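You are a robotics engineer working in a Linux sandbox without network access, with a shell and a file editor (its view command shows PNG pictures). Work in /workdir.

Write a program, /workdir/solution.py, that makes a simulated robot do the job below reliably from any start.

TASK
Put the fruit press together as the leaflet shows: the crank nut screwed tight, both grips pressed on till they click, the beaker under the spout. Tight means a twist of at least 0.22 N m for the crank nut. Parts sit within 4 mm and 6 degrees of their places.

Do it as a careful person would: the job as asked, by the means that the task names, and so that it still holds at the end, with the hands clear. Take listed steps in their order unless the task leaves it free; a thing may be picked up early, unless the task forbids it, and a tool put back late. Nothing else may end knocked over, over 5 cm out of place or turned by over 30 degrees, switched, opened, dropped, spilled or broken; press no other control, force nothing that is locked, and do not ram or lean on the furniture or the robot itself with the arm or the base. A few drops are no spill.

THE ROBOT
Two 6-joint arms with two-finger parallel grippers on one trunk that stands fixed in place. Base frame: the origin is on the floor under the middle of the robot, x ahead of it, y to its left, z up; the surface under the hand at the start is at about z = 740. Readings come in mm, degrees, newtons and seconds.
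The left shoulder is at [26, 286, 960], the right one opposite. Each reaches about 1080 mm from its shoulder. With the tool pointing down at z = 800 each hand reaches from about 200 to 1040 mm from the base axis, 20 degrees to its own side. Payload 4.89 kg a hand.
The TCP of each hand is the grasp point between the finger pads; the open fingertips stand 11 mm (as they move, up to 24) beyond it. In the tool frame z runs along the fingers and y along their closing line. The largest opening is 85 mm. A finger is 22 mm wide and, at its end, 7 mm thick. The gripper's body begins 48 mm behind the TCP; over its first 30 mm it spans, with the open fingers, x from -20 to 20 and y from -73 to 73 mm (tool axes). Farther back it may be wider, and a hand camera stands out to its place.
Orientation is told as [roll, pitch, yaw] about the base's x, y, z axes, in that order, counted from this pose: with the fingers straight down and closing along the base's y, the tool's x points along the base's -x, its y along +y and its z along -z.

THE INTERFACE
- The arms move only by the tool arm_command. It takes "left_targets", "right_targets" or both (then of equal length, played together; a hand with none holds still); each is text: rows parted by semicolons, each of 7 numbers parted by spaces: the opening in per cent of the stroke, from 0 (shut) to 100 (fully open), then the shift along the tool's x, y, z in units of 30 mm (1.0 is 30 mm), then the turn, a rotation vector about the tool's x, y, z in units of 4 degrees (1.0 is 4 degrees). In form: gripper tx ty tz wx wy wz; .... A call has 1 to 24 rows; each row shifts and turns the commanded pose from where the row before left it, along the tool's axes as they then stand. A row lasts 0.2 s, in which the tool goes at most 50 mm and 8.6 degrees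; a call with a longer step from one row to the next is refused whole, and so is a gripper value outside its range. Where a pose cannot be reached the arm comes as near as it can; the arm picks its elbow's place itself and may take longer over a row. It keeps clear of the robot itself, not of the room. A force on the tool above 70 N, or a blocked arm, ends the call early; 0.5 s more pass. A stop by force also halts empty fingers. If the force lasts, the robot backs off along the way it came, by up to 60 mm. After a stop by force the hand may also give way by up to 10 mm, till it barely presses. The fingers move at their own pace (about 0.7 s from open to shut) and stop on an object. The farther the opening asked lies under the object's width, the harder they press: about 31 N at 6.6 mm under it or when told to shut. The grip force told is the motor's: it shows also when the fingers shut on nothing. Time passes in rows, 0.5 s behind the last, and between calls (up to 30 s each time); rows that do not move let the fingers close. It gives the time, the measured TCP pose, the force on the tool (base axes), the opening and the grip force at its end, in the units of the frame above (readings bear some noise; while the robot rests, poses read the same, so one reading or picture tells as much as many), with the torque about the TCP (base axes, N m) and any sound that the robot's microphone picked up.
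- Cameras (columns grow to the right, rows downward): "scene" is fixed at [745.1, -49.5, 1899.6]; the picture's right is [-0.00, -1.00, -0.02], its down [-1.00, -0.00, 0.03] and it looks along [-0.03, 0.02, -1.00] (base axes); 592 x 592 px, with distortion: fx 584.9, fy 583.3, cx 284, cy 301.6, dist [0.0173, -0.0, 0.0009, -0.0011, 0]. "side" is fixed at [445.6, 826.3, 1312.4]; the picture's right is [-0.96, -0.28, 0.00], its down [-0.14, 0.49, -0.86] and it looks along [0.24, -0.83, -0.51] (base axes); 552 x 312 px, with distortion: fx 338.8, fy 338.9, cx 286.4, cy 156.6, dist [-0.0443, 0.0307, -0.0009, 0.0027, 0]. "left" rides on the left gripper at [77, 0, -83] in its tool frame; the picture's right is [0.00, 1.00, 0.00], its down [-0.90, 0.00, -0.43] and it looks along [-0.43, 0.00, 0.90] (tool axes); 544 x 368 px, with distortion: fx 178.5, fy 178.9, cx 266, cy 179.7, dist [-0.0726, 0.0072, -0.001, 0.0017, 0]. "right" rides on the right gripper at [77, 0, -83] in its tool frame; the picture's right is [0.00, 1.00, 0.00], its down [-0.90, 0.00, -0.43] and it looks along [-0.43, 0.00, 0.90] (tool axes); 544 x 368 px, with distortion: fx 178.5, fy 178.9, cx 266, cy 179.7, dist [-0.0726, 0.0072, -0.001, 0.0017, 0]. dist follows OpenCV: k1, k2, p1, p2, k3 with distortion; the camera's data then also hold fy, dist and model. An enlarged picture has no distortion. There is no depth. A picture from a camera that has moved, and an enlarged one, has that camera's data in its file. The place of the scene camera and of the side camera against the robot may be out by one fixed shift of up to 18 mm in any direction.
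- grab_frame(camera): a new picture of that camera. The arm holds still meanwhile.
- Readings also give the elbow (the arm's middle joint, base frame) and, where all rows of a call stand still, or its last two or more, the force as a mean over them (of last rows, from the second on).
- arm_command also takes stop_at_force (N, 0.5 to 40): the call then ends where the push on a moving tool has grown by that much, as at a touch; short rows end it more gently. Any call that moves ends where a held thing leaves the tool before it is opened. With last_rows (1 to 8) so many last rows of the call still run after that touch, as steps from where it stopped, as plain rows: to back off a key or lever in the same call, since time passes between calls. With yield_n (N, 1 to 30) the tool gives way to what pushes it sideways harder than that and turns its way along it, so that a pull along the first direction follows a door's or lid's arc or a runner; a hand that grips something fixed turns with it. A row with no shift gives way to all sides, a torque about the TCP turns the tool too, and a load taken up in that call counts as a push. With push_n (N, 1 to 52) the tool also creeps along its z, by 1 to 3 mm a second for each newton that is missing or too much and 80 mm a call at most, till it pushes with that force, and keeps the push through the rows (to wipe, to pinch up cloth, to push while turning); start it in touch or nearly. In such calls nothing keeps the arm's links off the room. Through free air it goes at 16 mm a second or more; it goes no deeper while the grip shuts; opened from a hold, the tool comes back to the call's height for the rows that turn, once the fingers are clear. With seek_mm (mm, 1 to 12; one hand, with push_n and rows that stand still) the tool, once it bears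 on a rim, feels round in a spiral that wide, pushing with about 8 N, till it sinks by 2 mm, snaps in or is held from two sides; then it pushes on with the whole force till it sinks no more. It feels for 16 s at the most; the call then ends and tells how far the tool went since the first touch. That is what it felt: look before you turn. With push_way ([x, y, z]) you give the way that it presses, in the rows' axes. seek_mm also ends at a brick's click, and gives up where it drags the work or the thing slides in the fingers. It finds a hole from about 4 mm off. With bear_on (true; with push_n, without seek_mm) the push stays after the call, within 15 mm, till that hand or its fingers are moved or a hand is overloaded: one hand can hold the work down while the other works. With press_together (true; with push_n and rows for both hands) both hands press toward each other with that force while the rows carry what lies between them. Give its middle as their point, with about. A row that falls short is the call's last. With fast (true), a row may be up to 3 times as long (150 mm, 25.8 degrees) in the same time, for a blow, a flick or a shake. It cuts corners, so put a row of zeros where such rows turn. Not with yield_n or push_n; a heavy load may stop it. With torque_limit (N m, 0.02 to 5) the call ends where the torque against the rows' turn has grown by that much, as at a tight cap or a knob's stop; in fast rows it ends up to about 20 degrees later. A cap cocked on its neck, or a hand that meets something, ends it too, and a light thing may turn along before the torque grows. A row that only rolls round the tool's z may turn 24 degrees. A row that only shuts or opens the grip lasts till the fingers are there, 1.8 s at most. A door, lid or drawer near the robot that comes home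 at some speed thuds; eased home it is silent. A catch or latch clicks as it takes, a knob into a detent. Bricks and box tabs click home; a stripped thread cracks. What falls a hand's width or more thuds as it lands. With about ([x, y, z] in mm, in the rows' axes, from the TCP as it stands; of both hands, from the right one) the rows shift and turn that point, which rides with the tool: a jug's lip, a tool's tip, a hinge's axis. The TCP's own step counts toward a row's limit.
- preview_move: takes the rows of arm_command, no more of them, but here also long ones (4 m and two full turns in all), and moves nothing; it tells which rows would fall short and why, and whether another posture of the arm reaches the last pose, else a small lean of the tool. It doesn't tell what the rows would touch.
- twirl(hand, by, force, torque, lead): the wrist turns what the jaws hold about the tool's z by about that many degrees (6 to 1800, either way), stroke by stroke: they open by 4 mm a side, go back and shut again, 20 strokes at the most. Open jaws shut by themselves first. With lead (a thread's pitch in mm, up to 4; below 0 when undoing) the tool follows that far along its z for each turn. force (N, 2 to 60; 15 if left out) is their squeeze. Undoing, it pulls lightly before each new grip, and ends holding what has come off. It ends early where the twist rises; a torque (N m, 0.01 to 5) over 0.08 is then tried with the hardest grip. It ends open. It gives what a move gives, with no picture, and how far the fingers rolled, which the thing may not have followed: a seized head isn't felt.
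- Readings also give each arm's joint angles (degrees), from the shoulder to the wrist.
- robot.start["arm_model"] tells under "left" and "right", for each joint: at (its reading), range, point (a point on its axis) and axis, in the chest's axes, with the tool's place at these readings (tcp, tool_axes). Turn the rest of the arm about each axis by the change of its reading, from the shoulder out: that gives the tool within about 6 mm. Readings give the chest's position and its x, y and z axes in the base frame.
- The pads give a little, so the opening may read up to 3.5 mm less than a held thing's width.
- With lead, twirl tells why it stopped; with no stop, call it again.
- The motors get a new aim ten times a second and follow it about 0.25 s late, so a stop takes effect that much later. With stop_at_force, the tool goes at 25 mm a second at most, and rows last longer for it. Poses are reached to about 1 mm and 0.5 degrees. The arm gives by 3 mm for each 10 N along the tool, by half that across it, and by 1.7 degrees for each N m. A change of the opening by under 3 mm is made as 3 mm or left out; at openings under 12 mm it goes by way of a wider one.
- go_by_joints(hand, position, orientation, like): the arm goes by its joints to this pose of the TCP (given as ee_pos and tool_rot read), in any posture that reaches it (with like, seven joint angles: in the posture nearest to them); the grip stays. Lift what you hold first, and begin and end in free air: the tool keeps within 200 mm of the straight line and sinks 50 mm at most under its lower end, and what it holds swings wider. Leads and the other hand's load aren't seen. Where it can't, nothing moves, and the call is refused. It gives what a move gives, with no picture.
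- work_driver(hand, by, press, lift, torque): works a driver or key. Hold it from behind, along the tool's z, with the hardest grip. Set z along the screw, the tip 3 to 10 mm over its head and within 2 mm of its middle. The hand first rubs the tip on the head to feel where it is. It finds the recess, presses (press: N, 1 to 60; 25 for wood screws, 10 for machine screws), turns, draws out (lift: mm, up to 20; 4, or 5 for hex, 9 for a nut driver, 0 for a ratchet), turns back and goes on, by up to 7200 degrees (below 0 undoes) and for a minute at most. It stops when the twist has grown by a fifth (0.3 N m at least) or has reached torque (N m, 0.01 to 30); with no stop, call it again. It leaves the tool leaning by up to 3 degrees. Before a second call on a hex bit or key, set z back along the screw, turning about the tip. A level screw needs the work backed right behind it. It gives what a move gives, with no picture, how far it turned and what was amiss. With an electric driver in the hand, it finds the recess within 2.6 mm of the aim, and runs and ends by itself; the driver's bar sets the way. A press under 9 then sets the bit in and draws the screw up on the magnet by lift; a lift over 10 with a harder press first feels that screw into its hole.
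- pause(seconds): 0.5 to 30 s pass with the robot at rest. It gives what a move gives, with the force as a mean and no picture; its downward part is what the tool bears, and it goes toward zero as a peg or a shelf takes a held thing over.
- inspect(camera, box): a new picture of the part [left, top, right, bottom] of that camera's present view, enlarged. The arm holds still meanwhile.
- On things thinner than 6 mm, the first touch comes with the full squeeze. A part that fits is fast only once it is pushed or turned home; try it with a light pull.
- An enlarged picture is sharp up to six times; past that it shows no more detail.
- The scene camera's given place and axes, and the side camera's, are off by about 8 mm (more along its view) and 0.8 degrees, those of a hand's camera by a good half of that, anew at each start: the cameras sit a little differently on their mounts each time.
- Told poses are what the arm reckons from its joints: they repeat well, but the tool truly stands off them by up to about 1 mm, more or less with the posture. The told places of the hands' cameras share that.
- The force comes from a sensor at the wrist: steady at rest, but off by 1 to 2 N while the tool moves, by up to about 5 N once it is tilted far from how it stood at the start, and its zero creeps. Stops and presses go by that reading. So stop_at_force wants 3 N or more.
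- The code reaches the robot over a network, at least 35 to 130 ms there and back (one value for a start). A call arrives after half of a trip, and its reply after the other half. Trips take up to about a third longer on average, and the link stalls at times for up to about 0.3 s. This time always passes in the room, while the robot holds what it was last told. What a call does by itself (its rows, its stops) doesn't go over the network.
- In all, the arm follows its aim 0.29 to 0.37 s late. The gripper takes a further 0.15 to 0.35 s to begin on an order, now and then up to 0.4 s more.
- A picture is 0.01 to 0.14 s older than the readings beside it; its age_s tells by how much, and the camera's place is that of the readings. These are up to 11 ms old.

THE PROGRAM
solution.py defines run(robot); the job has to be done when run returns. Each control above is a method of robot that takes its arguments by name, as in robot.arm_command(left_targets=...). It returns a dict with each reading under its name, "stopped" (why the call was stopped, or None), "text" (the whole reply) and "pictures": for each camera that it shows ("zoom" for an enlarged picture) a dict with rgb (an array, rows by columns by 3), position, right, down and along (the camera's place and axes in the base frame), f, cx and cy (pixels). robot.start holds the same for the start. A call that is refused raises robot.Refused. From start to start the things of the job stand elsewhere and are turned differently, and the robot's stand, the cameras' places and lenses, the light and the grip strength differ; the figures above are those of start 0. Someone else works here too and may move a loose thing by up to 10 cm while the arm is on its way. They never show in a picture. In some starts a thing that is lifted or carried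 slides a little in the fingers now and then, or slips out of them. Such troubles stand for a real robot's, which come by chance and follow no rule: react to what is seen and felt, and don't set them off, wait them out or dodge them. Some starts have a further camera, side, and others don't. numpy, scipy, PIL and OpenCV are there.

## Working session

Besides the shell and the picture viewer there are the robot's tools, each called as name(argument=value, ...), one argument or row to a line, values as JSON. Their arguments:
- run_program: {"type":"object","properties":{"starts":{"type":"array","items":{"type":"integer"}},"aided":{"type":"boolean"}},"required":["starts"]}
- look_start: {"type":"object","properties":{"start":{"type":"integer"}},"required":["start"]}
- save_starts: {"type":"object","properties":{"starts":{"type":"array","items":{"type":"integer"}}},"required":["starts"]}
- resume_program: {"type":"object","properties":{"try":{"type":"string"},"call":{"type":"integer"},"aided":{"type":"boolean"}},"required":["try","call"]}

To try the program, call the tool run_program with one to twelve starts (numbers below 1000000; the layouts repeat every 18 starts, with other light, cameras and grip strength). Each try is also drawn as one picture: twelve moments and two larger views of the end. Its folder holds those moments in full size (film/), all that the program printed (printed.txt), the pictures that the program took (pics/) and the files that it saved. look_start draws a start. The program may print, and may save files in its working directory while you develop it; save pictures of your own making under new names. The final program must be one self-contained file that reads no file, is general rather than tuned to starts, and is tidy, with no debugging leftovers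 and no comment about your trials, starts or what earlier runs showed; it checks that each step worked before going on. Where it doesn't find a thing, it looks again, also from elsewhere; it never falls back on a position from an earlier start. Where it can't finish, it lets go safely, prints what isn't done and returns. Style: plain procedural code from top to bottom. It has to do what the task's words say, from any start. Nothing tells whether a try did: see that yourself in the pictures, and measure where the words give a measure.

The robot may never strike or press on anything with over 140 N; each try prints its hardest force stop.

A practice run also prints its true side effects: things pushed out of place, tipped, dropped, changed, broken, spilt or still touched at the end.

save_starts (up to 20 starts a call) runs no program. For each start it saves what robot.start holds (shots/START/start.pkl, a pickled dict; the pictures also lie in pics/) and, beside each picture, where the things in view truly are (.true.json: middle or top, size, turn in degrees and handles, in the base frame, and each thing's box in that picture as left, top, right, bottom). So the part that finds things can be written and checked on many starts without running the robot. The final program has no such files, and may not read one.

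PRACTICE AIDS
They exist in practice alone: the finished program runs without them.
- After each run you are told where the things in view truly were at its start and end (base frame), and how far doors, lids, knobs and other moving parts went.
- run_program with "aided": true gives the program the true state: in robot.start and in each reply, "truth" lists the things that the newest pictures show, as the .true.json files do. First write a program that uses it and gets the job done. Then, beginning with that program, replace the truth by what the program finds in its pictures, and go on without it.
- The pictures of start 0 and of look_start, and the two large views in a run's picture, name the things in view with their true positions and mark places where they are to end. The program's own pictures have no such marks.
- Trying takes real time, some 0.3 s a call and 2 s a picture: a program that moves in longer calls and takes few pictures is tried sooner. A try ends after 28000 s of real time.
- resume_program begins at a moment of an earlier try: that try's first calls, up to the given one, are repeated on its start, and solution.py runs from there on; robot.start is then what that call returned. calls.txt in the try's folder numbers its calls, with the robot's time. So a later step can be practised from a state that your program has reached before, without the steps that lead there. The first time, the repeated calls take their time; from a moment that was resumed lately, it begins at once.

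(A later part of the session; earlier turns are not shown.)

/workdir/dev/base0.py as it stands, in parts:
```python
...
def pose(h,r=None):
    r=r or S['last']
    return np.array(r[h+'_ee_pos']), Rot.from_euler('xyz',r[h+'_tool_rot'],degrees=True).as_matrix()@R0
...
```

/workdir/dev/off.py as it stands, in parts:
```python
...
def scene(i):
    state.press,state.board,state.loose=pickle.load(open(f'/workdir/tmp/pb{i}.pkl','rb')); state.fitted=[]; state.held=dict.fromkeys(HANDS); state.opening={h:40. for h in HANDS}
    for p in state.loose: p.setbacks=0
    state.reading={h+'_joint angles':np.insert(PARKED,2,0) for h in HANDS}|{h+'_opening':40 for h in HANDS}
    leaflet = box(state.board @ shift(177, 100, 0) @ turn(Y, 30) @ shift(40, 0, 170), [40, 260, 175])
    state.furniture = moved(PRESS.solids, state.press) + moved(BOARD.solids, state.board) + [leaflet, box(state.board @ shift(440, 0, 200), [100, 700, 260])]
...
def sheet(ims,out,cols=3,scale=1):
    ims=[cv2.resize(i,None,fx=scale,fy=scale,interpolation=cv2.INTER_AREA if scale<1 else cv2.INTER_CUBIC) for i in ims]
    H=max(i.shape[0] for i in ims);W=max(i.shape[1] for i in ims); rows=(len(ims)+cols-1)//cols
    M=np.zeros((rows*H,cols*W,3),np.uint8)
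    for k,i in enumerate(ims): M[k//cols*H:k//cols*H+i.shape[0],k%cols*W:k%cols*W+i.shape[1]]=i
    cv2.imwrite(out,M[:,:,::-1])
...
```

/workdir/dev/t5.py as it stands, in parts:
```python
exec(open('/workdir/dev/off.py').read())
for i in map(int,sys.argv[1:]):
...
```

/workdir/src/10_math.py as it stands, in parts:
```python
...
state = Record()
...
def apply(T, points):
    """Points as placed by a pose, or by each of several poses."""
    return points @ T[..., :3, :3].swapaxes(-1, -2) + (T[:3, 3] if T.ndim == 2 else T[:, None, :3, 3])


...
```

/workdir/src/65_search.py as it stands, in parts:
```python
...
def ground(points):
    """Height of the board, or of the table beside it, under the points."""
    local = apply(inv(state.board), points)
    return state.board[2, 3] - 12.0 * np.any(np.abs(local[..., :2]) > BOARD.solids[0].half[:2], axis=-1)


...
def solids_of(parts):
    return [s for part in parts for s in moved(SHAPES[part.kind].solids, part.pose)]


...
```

```bash
cd /workdir; cut -c1-220 runs/009_start2/log.txt; tail -12 runs/009_start4/log.txt | cut -c1-220
```

```text
109#82 bench scene [440.  36. 752.] 0.45915920429954304 0.6240875379175176 42 [450.7  29.4 751.5] -179.96225404654123
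109#82 update [400.8  29.6 750.8] 700 42 0 ho78 gr75 bl75 wa74 pl71 bl70 di70 cr68 gr66 be56 st71 st70 st69 st68 st67 st70 st66 st64 st64 st62
109#82 STEP 0 cpu 29
146#88 update [ 541.8 -149.7  762.4] 95 3 1 di64
146#88 pick disc right [ 541.9 -149.5  763.1] size 32 46 cost 3.3 tilt 34 True
151#90   feel right None 0.0 [1.3, -0.1, -0.7] [ 0.3  0.1  0.4 -0.   0.1 -0.1]
151#91   last look 0.65 0.6
154#92   feel right None 0.0 [1.1, -0.5, -0.1] [ 0.6  0.6  0.4 -0.3  0.2  0. ]
156#93   shut 31.2 29.8 [1.0, -0.3, -0.1]
159#94   lifted None 31.2 [1.2, -0.4, -1.4] [0.01, 0.07, -0.02]
166#98   anchor right [-0.2  0.3  0. ] 0.66 [ 0.1  0.   0.4  0.1 -0.2  0.1]
166#100   anchor left [0.4 0.4 0.1] 0.59 [-0.1 -0.4  0.3 -0.1 -0.1 -0. ]
166#100   held right disc [0.7 0.6 0.6 0.5] [ 0.4  0.1  0.1  6.4 -0.3  9.8]
175#102   feel right None 0.0 [0.0, -1.7, 6.1] [-1.8  0.1 -1.3  0.1 -0.4 -0. ]
178#106   anchor right [-0.3 -0.2  0.4] 0.56 [-0.2 -0.9  0.5  0.1 -0.  -0.1]
178#108   anchor left [ 0.6  0.2 -0.2] 0.57 [-0.2 -0.4  0.4 -0.1 -0.1 -0. ]
178#108   sight disc [0.7 0.7] [ 0.5  0.1  1.  -0.2 -0.5  0.5]
178#108 STEP 1 cpu 31
191#115 update [ 569.7 -322.   765.2] 95 3 1 pl69
191#115 pick plate right [ 569.7 -322.   764.2] size 42 56 cost 3.4 tilt 35 True
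197#117   feel right None 0.0 [1.1, 0.2, -0.7] [ 0.9  0.  -0.1 -0.   0.1 -0.3]
197#118   last look 0.42 0.8
200#119   feel right None 0.0 [1.1, 0.0, -0.1] [ 0.6  0.1 -0.3  0.2  0.2  0.2]
201#120   shut 40.5 29.6 [0.9, 0.4, -0.3]
204#121   lifted None 40.5 [1.5, 0.1, -3.2] [-0.07, 0.13, -0.08]
213#125   anchor right [ 0.   0.2 -0.1] 0.61 [-0.4  0.   0.  -0.1 -0.1  0. ]
213#127   anchor left [0.2 0.3 0.2] 0.57 [-0.5  0.4  0.4  0.1  0.1 -0.1]
213#127   held right plate [0.5 0.4 0.4 0.4] [-0.4 -0.4 -1.3  7.7  0.  10.2]
220#129   feel right None 0.0 [2.0, 1.3, 3.9] [-1.6 -0.  -2.5  0.  -0.5 -0.4]
223#133   anchor right [-0.2 -0.2  0.4] 0.52 [-0.1 -0.1  0.4 -0.   0.  -0. ]
223#135   anchor left [ 0.5 -0.  -0.3] 0.5 [-0.6  0.3  0.4  0.2  0.  -0.1]
223#135   sight plate [0.8 0.8] [ 0.7  0.2  0.8 -0.1 -0.  -0.4]
223#135 STEP 2 cpu 33
233#141 update [ 368.9 -123.5  769.7] 95 3 2 bl79 cr66
233#141 pick block right [ 369.  -123.2  769.6] size 48 62 cost 4.7 tilt 35 True
239#143   feel right None 0.0 [1.2, -0.3, -0.6] [ 0.3 -0.3  0.5  0.   0.1 -0.2]
239#144   last look 0.48 0.2
241#145   feel right None 0.0 [1.3, -0.6, -0.1] [-0.   0.3 -0.3 -0.1 -0.1  0.3]
243#146   shut 47.5 29.7 [0.8, -0.1, -0.5]
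246#147   lifted None 47.5 [1.1, 0.0, -1.4] [-0.06, 0.03, -0.09]
251#151   anchor right [ 0.1  0.1 -0.3] 0.59 [ 0.1  0.4  0.4  0.2 -0.2 -0.1]
251#153   anchor left [ 0.4 -0.  -0.3] 0.54 [-0.4  0.4  0.3  0.1  0.1 -0.1]
251#153   held right block [0.5 0.4 0.2 0.3] [ 0.8 -0.4 -0.6 -4.2  0.4 -6.1]
257#155   feel right None 0.0 [1.1, -0.6, 3.1] [-1.2 -0.1 -1.4 -0.   0.2  0.3]
260#159   anchor right [-0.3  0.   0.1] 0.54 [-0.  -0.1  1.   0.1 -0.   0. ]
260#161   anchor left [ 0.6 -0.1 -0.4] 0.53 [-0.3  0.4  0.3  0.1  0.1 -0.1]
260#161   sight block [0.8 0.8] [ 0.8  0.3  0.6  0.1 -0.4  1.2]
260#161 STEP 3 cpu 35
269#167 update [ 375.8 -250.7  770.1] 95 3 1 bl79
269#167 pick block right [ 375.8 -250.3  769.6] size 48 62 cost 2.2 tilt 0 True
274#169   feel right None 0.0 [-0.3, 0.4, 0.2] [-0.2 -0.2 -0.1 -0.2  0.1 -0.3]
274#170   last look 0.41 0.2
276#171   feel right None 0.0 [-0.4, 0.1, -0.1] [ 0.2 -0.4 -0.1  0.1 -0.2  0.1]
278#172   shut 47.5 30.2 [-0.5, 0.2, 0.1]
281#173   lifted None 47.5 [-0.1, 0.3, -1.0] [-0.05, -0.01, -0.02]
285#177   anchor right [ 0.1  0.2 -1.1] 0.55 [ 0.  -0.1  0.4  0.1  0.1 -0.2]
285#179   anchor left [ 0.6 -0.1 -0.2] 0.57 [-0.9  0.7  0.1  0.1  0.1 -0.1]
285#179   held right block [0.4 0.4 0.3 0.2] [1.1 0.2 0.7 0.2 1.2 5.4]
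291#181   feel right None 0.0 [0.4, 0.3, 2.5] [ 0.2  0.3 -0.8  0.1 -0.2 -0.2]
293#185   anchor right [ 0.1  0.3 -1. ] 0.57 [-0.1 -0.3  0.4 -0.1 -0.1  0.1]
293#187   anchor left [ 0.5 -0.1 -0.2] 0.57 [-0.9  0.7  0.1  0.1  0.1 -0.1]
293#187   sight block [0.7 0.7] [ 0.5  0.2  0.6  0.6 -0.  -0.6]
293#187 STEP 4 cpu 36
302#193 update [300.  236.7 806.2] 95 3 2 st74 be53
302#193 pick stave left [299.5 236.8 807.3] size 10 24 cost -7.5 tilt 0 True
308#195   feel left None 0.0 [-0.6, -0.1, 0.7] [ 0.1  0.5  0.1 -0.1  0.3 -0. ]
308#196   last look 0.28 0.4
310#197   feel left None 0.0 [0.1, 0.0, 1.5] [ 0.2  0.3 -0.5  0.1 -0.2  0.1]
311#198   shut 9.9 29.7 [-0.4, -0.2, 1.6]
314#199   lifted None 9.9 [-0.5, 0.1, -0.4] [-0.01, -0.07, -0.01]
329#204   anchor left [-0.1  0.2  0.1] 0.55 [-1.5  0.6 -0.1  0.2  0.2 -0.2]
329#206   anchor right [-0.6  0.2  0. ] 0.6 [ 0.3  0.4  0.8  0.2 -0.1 -0.2]
329#206   held left stave [0.4 0.4 0.4 0.3] [ 0.1 -1.4 -0.9 -0.2  0.6  2.8]
331#208     reply arm_command stopped in row 7 (left hand): the force on the tool changed by as much as was asked; the commanded pose now lies on the row's line, as far along as the tool got ["left joints allow a turn ab
336#208   feel left stopped in row 7 (left hand): the force on the tool changed by as much as was asked; the commanded pose now lies on the row's line, as far along as the tool got 17.5 [-0.3, -0.1, 2.5] [  0.3  -0.9 -17
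336#208 SETBACK the stave sticks 18 mm short of its place
341#213   anchor left [0.1 0.2 0.2] 0.54 [-0.5  0.6  0.1 -0.1  0.1 -0. ]
341#215   anchor right [-0.6  0.1  0.1] 0.59 [ 0.3  0.4  0.8  0.1 -0.1 -0.2]
341#215   held left stave [0.4 0.4 0.4 0.4] [-0.5  1.  -0.4  0.6 -0.4  0.4]
342#217     reply arm_command stopped in row 7 (left hand): the force on the tool changed by as much as was asked; the commanded pose now lies on the row's line, as far along as the tool got ["left joints allow a turn ab
348#217   feel left stopped in row 7 (left hand): the force on the tool changed by as much as was asked; the commanded pose now lies on the row's line, as far along as the tool got 18.0 [-0.6, -0.4, 1.4] [ -0.6  -0.1 -18
348#217 SETBACK the stave sticks 18 mm short of its place
352#222   anchor left [-0.1  0.2  0.3] 0.55 [-0.4  1.3  0.3  0.3  0.  -0.1]
352#224   anchor right [-0.6  0.1  0.1] 0.57 [ 0.3  0.4  0.8  0.1 -0.1 -0.2]
352#224   held left stave [0.4 0.4 0.4 0.3] [-0.1 -0.3  0.4 -0.   0.5  0.1]
353#226     reply arm_command stopped in row 7 (left hand): the force on the tool changed by as much as was asked; the commanded pose now lies on the row's line, as far along as the tool got ["left joints allow a turn ab
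359#226   feel left stopped in row 7 (left hand): the force on the tool changed by as much as was asked; the commanded pose now lies on the row's line, as far along as the tool got 17.6 [0.0, 0.0, 1.2] [ -0.4  -0.1 -17.6
359#226 SETBACK the stave sticks 18 mm short of its place
363#231   anchor left [-0.2  0.1  0.2] 0.55 [-0.6  0.5  0.3  0.1  0.2 -0.2]
363#233   anchor right [-0.6  0.1  0.1] 0.57 [ 0.3  0.4  0.8  0.1 -0.1 -0.2]
363#233   held left stave [0.4 0.4 0.4 0.3] [ 0.   0.1 -0.2  0.1 -0.1 -0. ]
365#235     reply arm_command stopped in row 7 (left hand): the force on the tool changed by as much as was asked; the commanded pose now lies on the row's line, as far along as the tool got ["left joints allow a turn ab
370#235   feel left stopped in row 7 (left hand): the force on the tool changed by as much as was asked; the commanded pose now lies on the row's line, as far along as the tool got 17.7 [-0.2, -0.3, 0.9] [ -0.3  -0.3 -17
370#235 SETBACK the stave sticks 18 mm short of its place
375#240   anchor left [-0.   0.1  0.2] 0.55 [-1.2  0.5 -0.4  0.   0.2 -0.2]
375#242   anchor right [-0.7  0.2  0.1] 0.59 [ 0.3  0.4  0.8  0.1 -0.1 -0.2]
375#242   held left stave [0.4 0.4 0.4 0.3] [ 0.3 -0.4 -0.6 -0.1 -0.1  0.2]
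376#244     reply arm_command stopped in row 7 (left hand): the force on the tool changed by as much as was asked; the commanded pose now lies on the row's line, as far along as the tool got ["left joints allow a turn ab
382#244   feel left stopped in row 7 (left hand): the force on the tool changed by as much as was asked; the commanded pose now lies on the row's line, as far along as the tool got 18.6 [-1.1, -0.6, 1.7] [  0.5  -0.4 -18
382#244 SETBACK the stave sticks 19 mm short of its place
386#249   anchor left [-0.1 -0.1  0.2] 0.58 [-1.3  0.9  0.3 -0.1  0.2 -0. ]
386#251   anchor right [-0.6  0.1  0.1] 0.58 [ 0.3  0.4  0.8  0.1 -0.1 -0.2]
386#251   held left stave [0.4 0.4 0.4 0.4] [-0.9 -0.3  0.3 -0.  -0.2  0.1]
388#253     reply arm_command stopped in row 7 (left hand): the force on the tool changed by as much as was asked; the commanded pose now lies on the row's line, as far along as the tool got ["left joints allow a turn ab
393#253   feel left stopped in row 7 (left hand): the force on the tool changed by as much as was asked; the commanded pose now lies on the row's line, as far along as the tool got 18.2 [-0.5, -0.3, 1.3] [ -0.6  -0.4 -18
393#253 SETBACK the stave sticks 18 mm short of its place
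396#254 END cpu 41
492#301   anchor right [ 0.   0.4 -0.4] 0.53 [ 0.3  0.7  0.4  0.1 -0.1  0. ]
492#301   held left stave [0.4 0.4 0.3 0.2] [ 2.2  0.3  1.   0.1 -1.1  2.9]
493#303     reply arm_command stopped in row 7 (left hand): the force on the tool changed by as much as was asked; the commanded pose now lies on the row's line, as far along as the tool got ["left joints allow a turn ab
499#303   feel left stopped in row 7 (left hand): the force on the tool changed by as much as was asked; the commanded pose now lies on the row's line, as far along as the tool got 21.7 [-0.1, -1.1, 1.1] [  1.   -0.5 -21
499#303 SETBACK the stave sticks 22 mm short of its place
503#308   anchor left [-0.2  0.  -1.7] 0.53 [-0.3  0.1  0.3 -0.2 -0.   0.2]
503#310   anchor right [-0.   0.4 -0.3] 0.54 [ 0.3  0.7  0.4  0.1 -0.1  0. ]
503#310   held left stave [0.4 0.4 0.3 0.3] [-0.8 -0.5 -0.5  0.   0.4 -0.4]
505#312     reply arm_command stopped in row 7 (left hand): the force on the tool changed by as much as was asked; the commanded pose now lies on the row's line, as far along as the tool got ["left joints allow a turn ab
510#312   feel left stopped in row 7 (left hand): the force on the tool changed by as much as was asked; the commanded pose now lies on the row's line, as far along as the tool got 21.7 [0.1, -0.8, 0.0] [  0.5  -0.4 -21.
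510#312 SETBACK the stave sticks 22 mm short of its place
513#313 END cpu 48
```

```bash
cd /workdir; sed -n '/STEP 4/,/STEP 6/p' runs/009_start4/log.txt | grep -v reply | sed 's/stopped in row.*tool got/STOP/' | cut -c1-170; grep reply runs/009_start4/log.txt | head -1; ls runs/009_start2/*.jpg | head -20; python - <<'E'
import cv2,numpy as np
a=cv2.imread('/workdir/runs/009_start2/v0206_held.jpg'); b=cv2.imread('/workdir/runs/009_start2/v0100_held.jpg')
cv2.imwrite('/workdir/tmp/a.png',cv2.resize(np.vstack([a,b]),None,fx=1.4,fy=1.4))
E
```

```text
319#193 STEP 4 cpu 37
328#199 update [568.6 273.2 799.4] 95 3 2 st76 st68
328#199 pick stave left [569.3 272.5 799.2] size 10 24 cost -11.2 tilt 42 True
342#203   feel left None 0.0 [-0.5, -2.1, -0.4] [ 0.6 -0.6  0.1  0.1 -0.2 -0.1]
342#204   last look 0.31 0.3
345#205   feel left None 0.0 [-0.2, -1.3, -1.4] [ 0.4  0.1  0.1  0.1  0.2 -0. ]
346#206   shut 10.1 37.2 [0.2, -1.1, -1.5]
349#207   lifted None 10.1 [-0.9, -0.3, -1.3] [0.14, -0.13, -0.13]
360#211   anchor left [ 0.1 -0.5 -0.8] 0.55 [ 0.1 -0.3 -0.6  0.   0.  -0. ]
360#213   anchor right [-0.4  0.3 -0.1] 0.53 [ 0.4  0.7  1.2  0.  -0.2 -0.1]
360#213   held left stave [0.4 0.3 0.5 0.4] [-2.2  0.3 -0.9  0.3  0.6  1. ]
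368#215   feel left STOP 3.5 [-0.6, -0.6, -0.3] [-0.5  0.3 -3.5 -0.1 -0.  -0. ]
371#219   anchor left [ 0.3 -0.6 -0.6] 0.53 [-0.6 -0.9 -0.4 -0.1  0.  -0. ]
371#221   anchor right [-0.3  0.3 -0.3] 0.55 [ 0.3  0.9  1.2  0.  -0.2 -0.1]
371#221   sight stave [0.6 0.6] [-0.2 -0.1  0.3  0.3  0.3  0.1]
371#221 STEP 5 cpu 41
380#227 update [553.7 457.9 807.6] 95 3 4 st77 st67 st64 st60
380#227 pick stave left [553.2 458.  808.2] size 10 24 cost -12.3 tilt 7 True
388#229   feel left None 0.0 [-0.1, -0.9, 0.0] [ 0.6 -0.4 -0.1  0.1  0.1  0.1]
388#230   last look 0.27 0.4
390#231   feel left None 0.0 [0.1, -1.0, 0.9] [-0.4 -0.3  0.1  0.  -0.2 -0.2]
392#232   shut 10.1 36.7 [0.5, -0.7, 1.2]
395#233   lifted None 10.1 [0.7, -0.9, -0.8] [0.13, 0.1, 0.01]
401#237   anchor left [ 0.  -0.2 -0.9] 0.52 [-0.4  0.3  0.1  0.2  0.2  0.2]
401#239   anchor right [-0.7  0.4  0.3] 0.58 [ 0.6  0.   1.3  0.  -0.1 -0.3]
401#239   held left stave [0.5 0.5 0.4 0.4] [ 0.7 -0.8  1.1  0.2 -0.   1.5]
408#241   feel left None 0.0 [1.6, -2.2, 3.9] [ 0.  -0.3 -2.3  0.3 -0.1  0.2]
412#245   anchor left [-0.   0.2 -1. ] 0.47 [ 0.2 -0.3  0.7 -0.  -0.1  0. ]
412#247   anchor right [-0.7  0.3  0.3] 0.57 [ 0.5  0.   1.5  0.1 -0.1 -0.3]
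412#247   sight stave [0.6 0.6] [-0.1 -0.1  0.7  0.1  0.5  1. ]
412#247 STEP 6 cpu 44
362#215     reply arm_command stopped in row 7 (left hand): the force on the tool changed by as much as was asked; the commanded pose now lies on the row's line, as far along as the tool got ["left joints allow a turn about the tool's z of: [90.0, -250.0]", "stopped in row 7 (left hand): the force on the tool changed by as much as was asked; the commanded pose now lies on the row's line, as far along as the tool got"]
runs/009_start2/v0091_last.jpg
runs/009_start2/v0100_held.jpg
runs/009_start2/v0108_sight.jpg
runs/009_start2/v0118_last.jpg
runs/009_start2/v0127_held.jpg
runs/009_start2/v0135_sight.jpg
runs/009_start2/v0144_last.jpg
runs/009_start2/v0153_held.jpg
runs/009_start2/v0161_sight.jpg
runs/009_start2/v0170_last.jpg
runs/009_start2/v0179_held.jpg
runs/009_start2/v0187_sight.jpg
runs/009_start2/v0196_last.jpg
runs/009_start2/v0206_held.jpg
runs/009_start2/v0215_held.jpg
runs/009_start2/v0224_held.jpg
runs/009_start2/v0233_held.jpg
runs/009_start2/v0242_held.jpg
runs/009_start2/v0251_held.jpg
```

View /workdir/tmp/a.png

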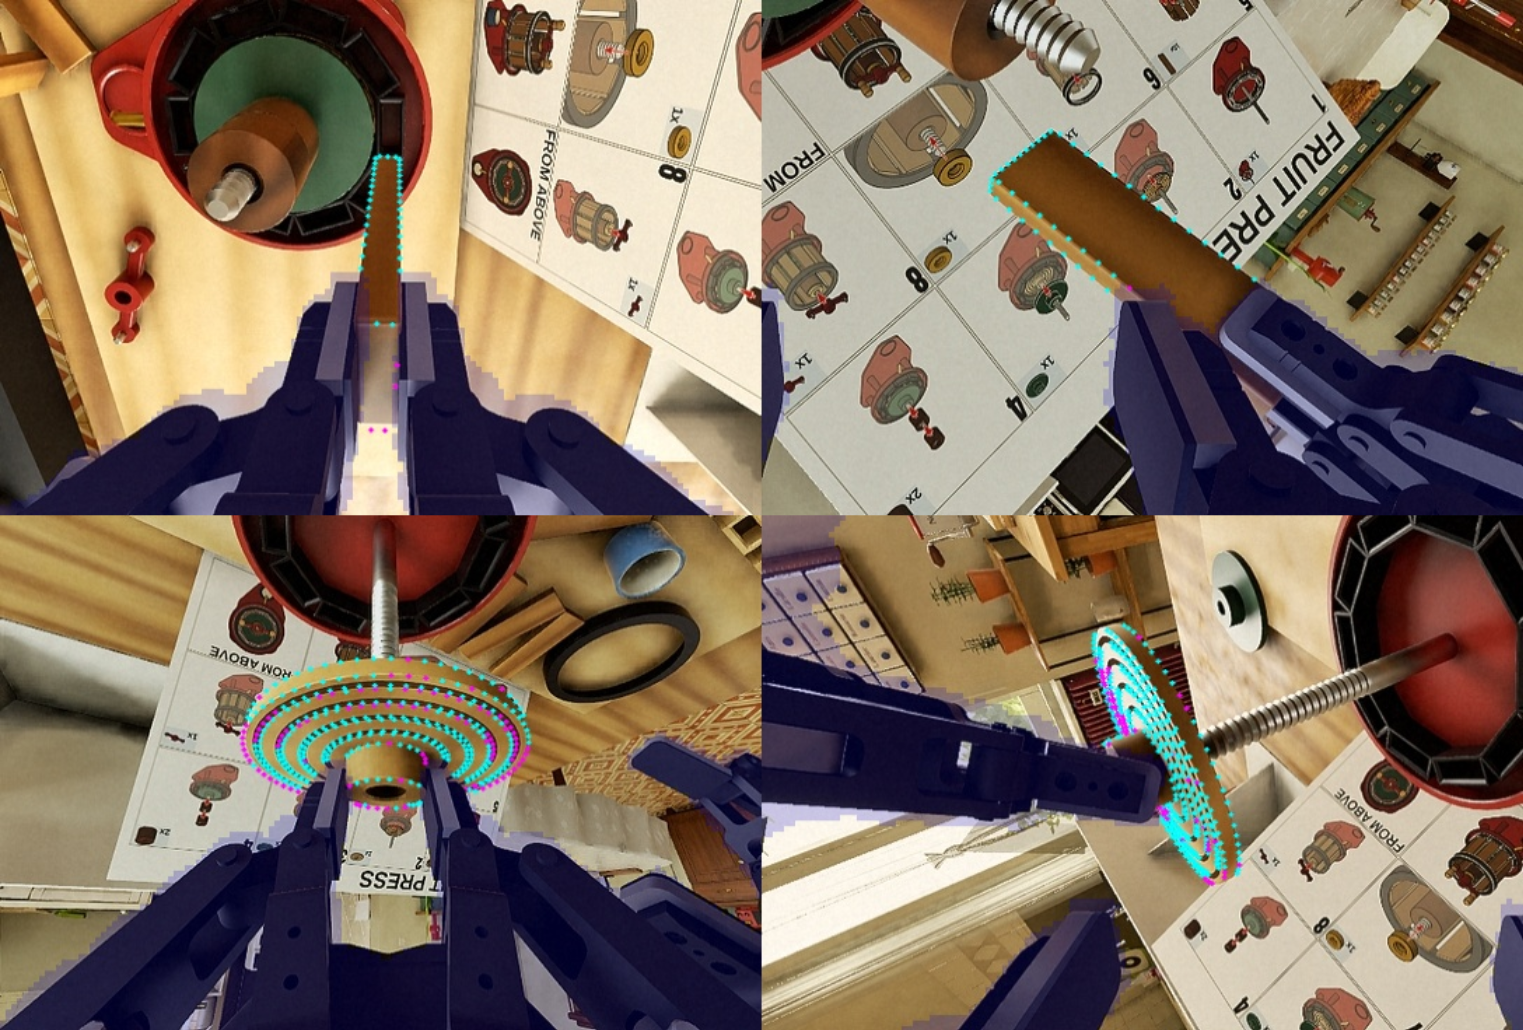

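```bash
cd /workdir; sed -n '/STEP 6/,$p' runs/009_start4/log.txt | grep -v reply | sed 's/stopped in row.*tool got/STOP/' | grep -v anchor| cut -c1-140; ls runs/009_start4/*held.jpg | tail -6; ls runs/009_start4/film; python - <<'E'
import cv2,numpy as np,glob
f=sorted(glob.glob('/workdir/runs/009_start4/*held.jpg'))
cv2.imwrite('/workdir/tmp/a.png',cv2.resize(np.vstack([cv2.imread(f[-6]),cv2.imread(f[-1])]),None,fx=1.3,fy=1.3))
E
```

```text
412#247 STEP 6 cpu 44
421#253 update [663.6 452.1 808. ] 95 3 2 st69 st66
421#253 pick stave left [663.5 452.3 807.5] size 10 24 cost -8.0 tilt 0 True
428#255   feel left None 0.0 [-0.1, -1.3, 0.4] [ 0.1  0.6 -0.5 -0.   0.2 -0.1]
428#256   last look 0.28 0.2
430#257   feel left None 0.0 [-0.4, -0.6, -0.3] [-0.1  0.6 -0.2  0.1  0.3 -0.3]
432#258   shut 10.1 36.7 [-0.3, -0.7, 0.1]
435#259   lifted None 10.1 [-0.1, -1.0, -1.5] [0.12, 0.0, 0.0]
441#265   held left stave [0.5 0.4 0.5 0.3] [-0.4  1.8  1.8 -0.2  0.7 -6.8]
448#267   feel left STOP 18.3 [0.1, -1.1, 1.5] [ -0.7  -0.4 -18.3  -0.3   0.   -0.2]
448#267 SETBACK the stave sticks 18 mm short of its place
453#274   held left stave [0.5 0.4 0.4 0.4] [-0.1  0.8 -0.3  0.  -0.2 -1.3]
460#276   feel left STOP 18.6 [0.7, -1.1, 0.4] [ -0.1  -0.1 -18.6   0.3  -0.2  -0. ]
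460#276 SETBACK the stave sticks 19 mm short of its place
469#283   held left stave [0.5 0.5 0.4 0.5] [ 1.3 -0.  -2.6 -0.  -0.5  1.3]
476#285   feel left STOP 20.9 [-0.7, -1.5, 0.9] [ -0.1  -0.2 -20.9   0.4  -0.1  -0.1]
476#285 SETBACK the stave sticks 21 mm short of its place
480#292   held left stave [0.5 0.5 0.4 0.3] [ 0.4  1.  -1.  -0.1 -0.1 -7.5]
488#294   feel left STOP 22.1 [-0.1, -1.2, 0.5] [ -0.1   0.1 -22.1  -0.2   0.2   0.1]
488#294 SETBACK the stave sticks 22 mm short of its place
492#301   held left stave [0.4 0.4 0.3 0.2] [ 2.2  0.3  1.   0.1 -1.1  2.9]
499#303   feel left STOP 21.7 [-0.1, -1.1, 1.1] [  1.   -0.5 -21.6   0.1   0.3  -0.2]
499#303 SETBACK the stave sticks 22 mm short of its place
503#310   held left stave [0.4 0.4 0.3 0.3] [-0.8 -0.5 -0.5  0.   0.4 -0.4]
510#312   feel left STOP 21.7 [0.1, -0.8, 0.0] [  0.5  -0.4 -21.7   0.1  -0.3  -0. ]
510#312 SETBACK the stave sticks 22 mm short of its place
513#313 END cpu 48
runs/009_start4/v0265_held.jpg
runs/009_start4/v0274_held.jpg
runs/009_start4/v0283_held.jpg
runs/009_start4/v0292_held.jpg
runs/009_start4/v0301_held.jpg
runs/009_start4/v0310_held.jpg
00_0s.png
01_27s.png
02_45s.png
03_67s.png
04_94s.png
05_146s.png
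06_177s.png
07_223s.png
08_284s.png
09_355s.png
10_421s.png
11_513s.png
```

View /workdir/tmp/a.png

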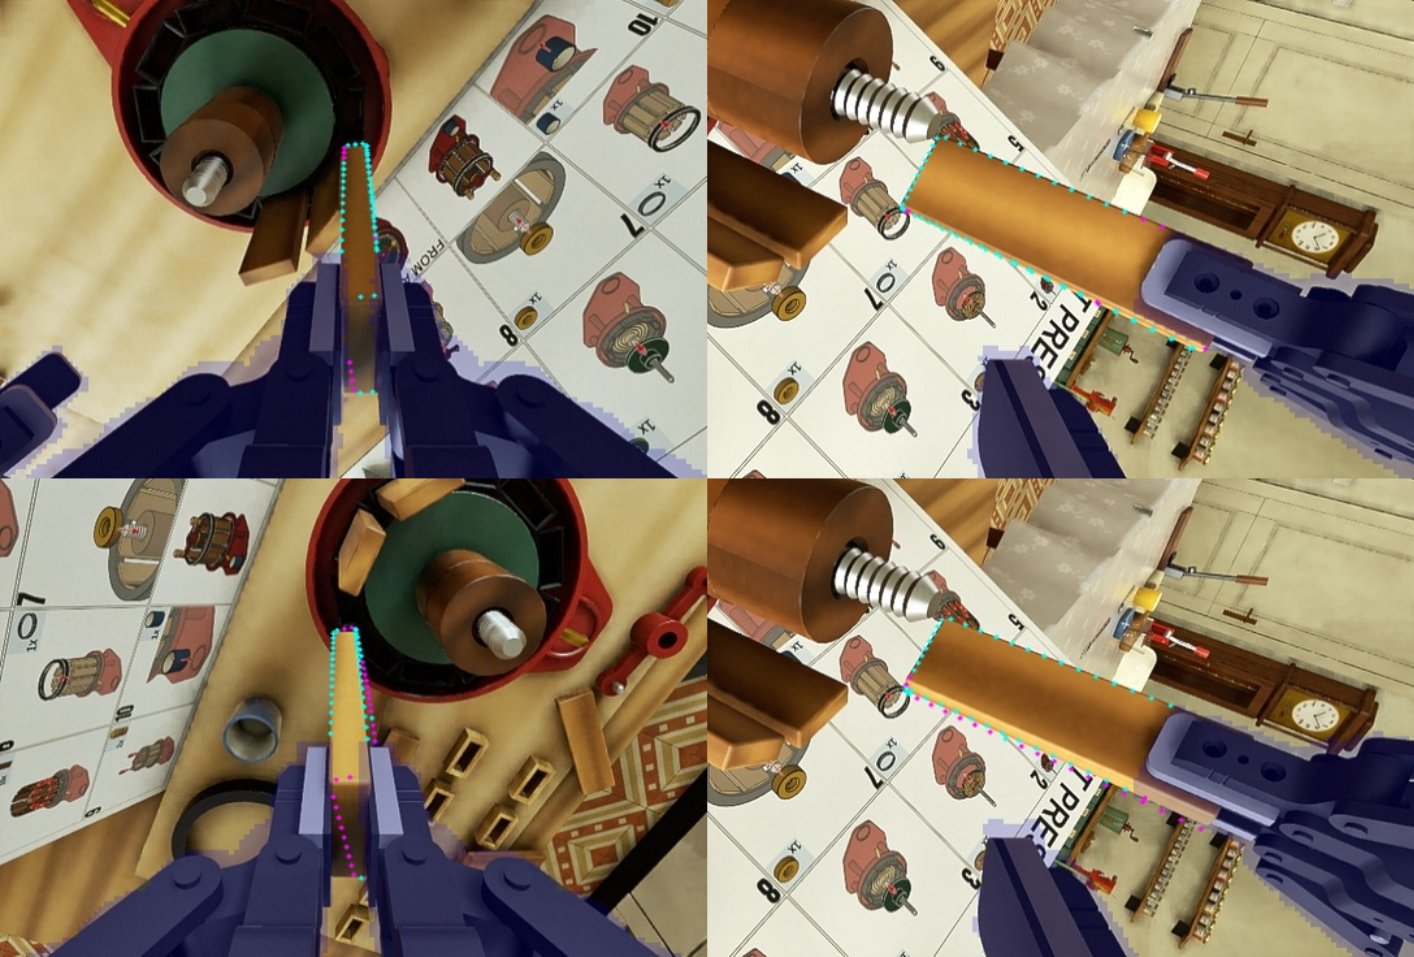

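```bash
cd /workdir; export OMP_NUM_THREADS=1; cat >> dev/off.py <<'E'
def plan(centre,r=130,px=380,mark=None,parts=None):
    g=np.stack(np.meshgrid(np.linspace(r,-r,px),np.linspace(r,-r,px),indexing='ij'),-1)+centre[:2]; im=np.zeros((px,px,3),np.uint8)
    im[:]=np.where(ground(np.dstack([g,0*g[...,0]]))[...,None]>state.board[2,3]-1,200,150)
    def draw(solids,col):
        for s in sorted(solids,key=lambda s:s.pose[2,3]):
            if s.half[:2].max()>200: continue
            if s.bore is None: P=np.array(list(itertools.product(*[(-h,h) for h in s.half])))
            else: P=np.array([[s.half[0]*np.cos(a),s.half[0]*np.sin(a),z] for a in np.linspace(0,6.28,40) for z in(-s.half[2],s.half[2])])
            u=((centre[:2]+r-apply(s.pose,P)[:,:2])*px/2/r)[:,::-1]; h=cv2.convexHull(np.int32(u*8))
            if not s.bore or s.bore<30: cv2.fillConvexPoly(im,h,col,cv2.LINE_AA,3)
            cv2.polylines(im,[h],True,(0,0,0),1,cv2.LINE_AA,3)
    draw(state.furniture,(120,60,60))
    for p in sorted(parts or state.loose,key=lambda p:p.pose[2,3]): draw(solids_of([p]),(60,160,255) if p is mark else (200,150,80))
    return im
E
cat > tmp/x.py <<'E'
exec(open('/workdir/dev/off.py').read())
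ims=[]
for i,x,y in [(0,-152,267),(7,-224,283),(8,-154,363),(12,-152,338),(17,-90,321),(3,-182,49),(8,-9,148),(16,74,197),(1,-132,439),(8,-216,442),(9,-238,402),(10,-161,440),(16,-187,441),(13,-151,384),(14,-157,406)]:
    scene(i); c=state.press[:3,3]+[x,y,0]; p=min(state.loose,key=lambda p:np.linalg.norm(p.pose[:3,3]-c))
    im=plan(c,170,300,p); cv2.putText(im,str(i),(5,20),0,.7,(255,0,0),2); ims.append(im)
sheet(ims,'tmp/a.png',5)
E
python tmp/x.py
```

```text
(no output)
```

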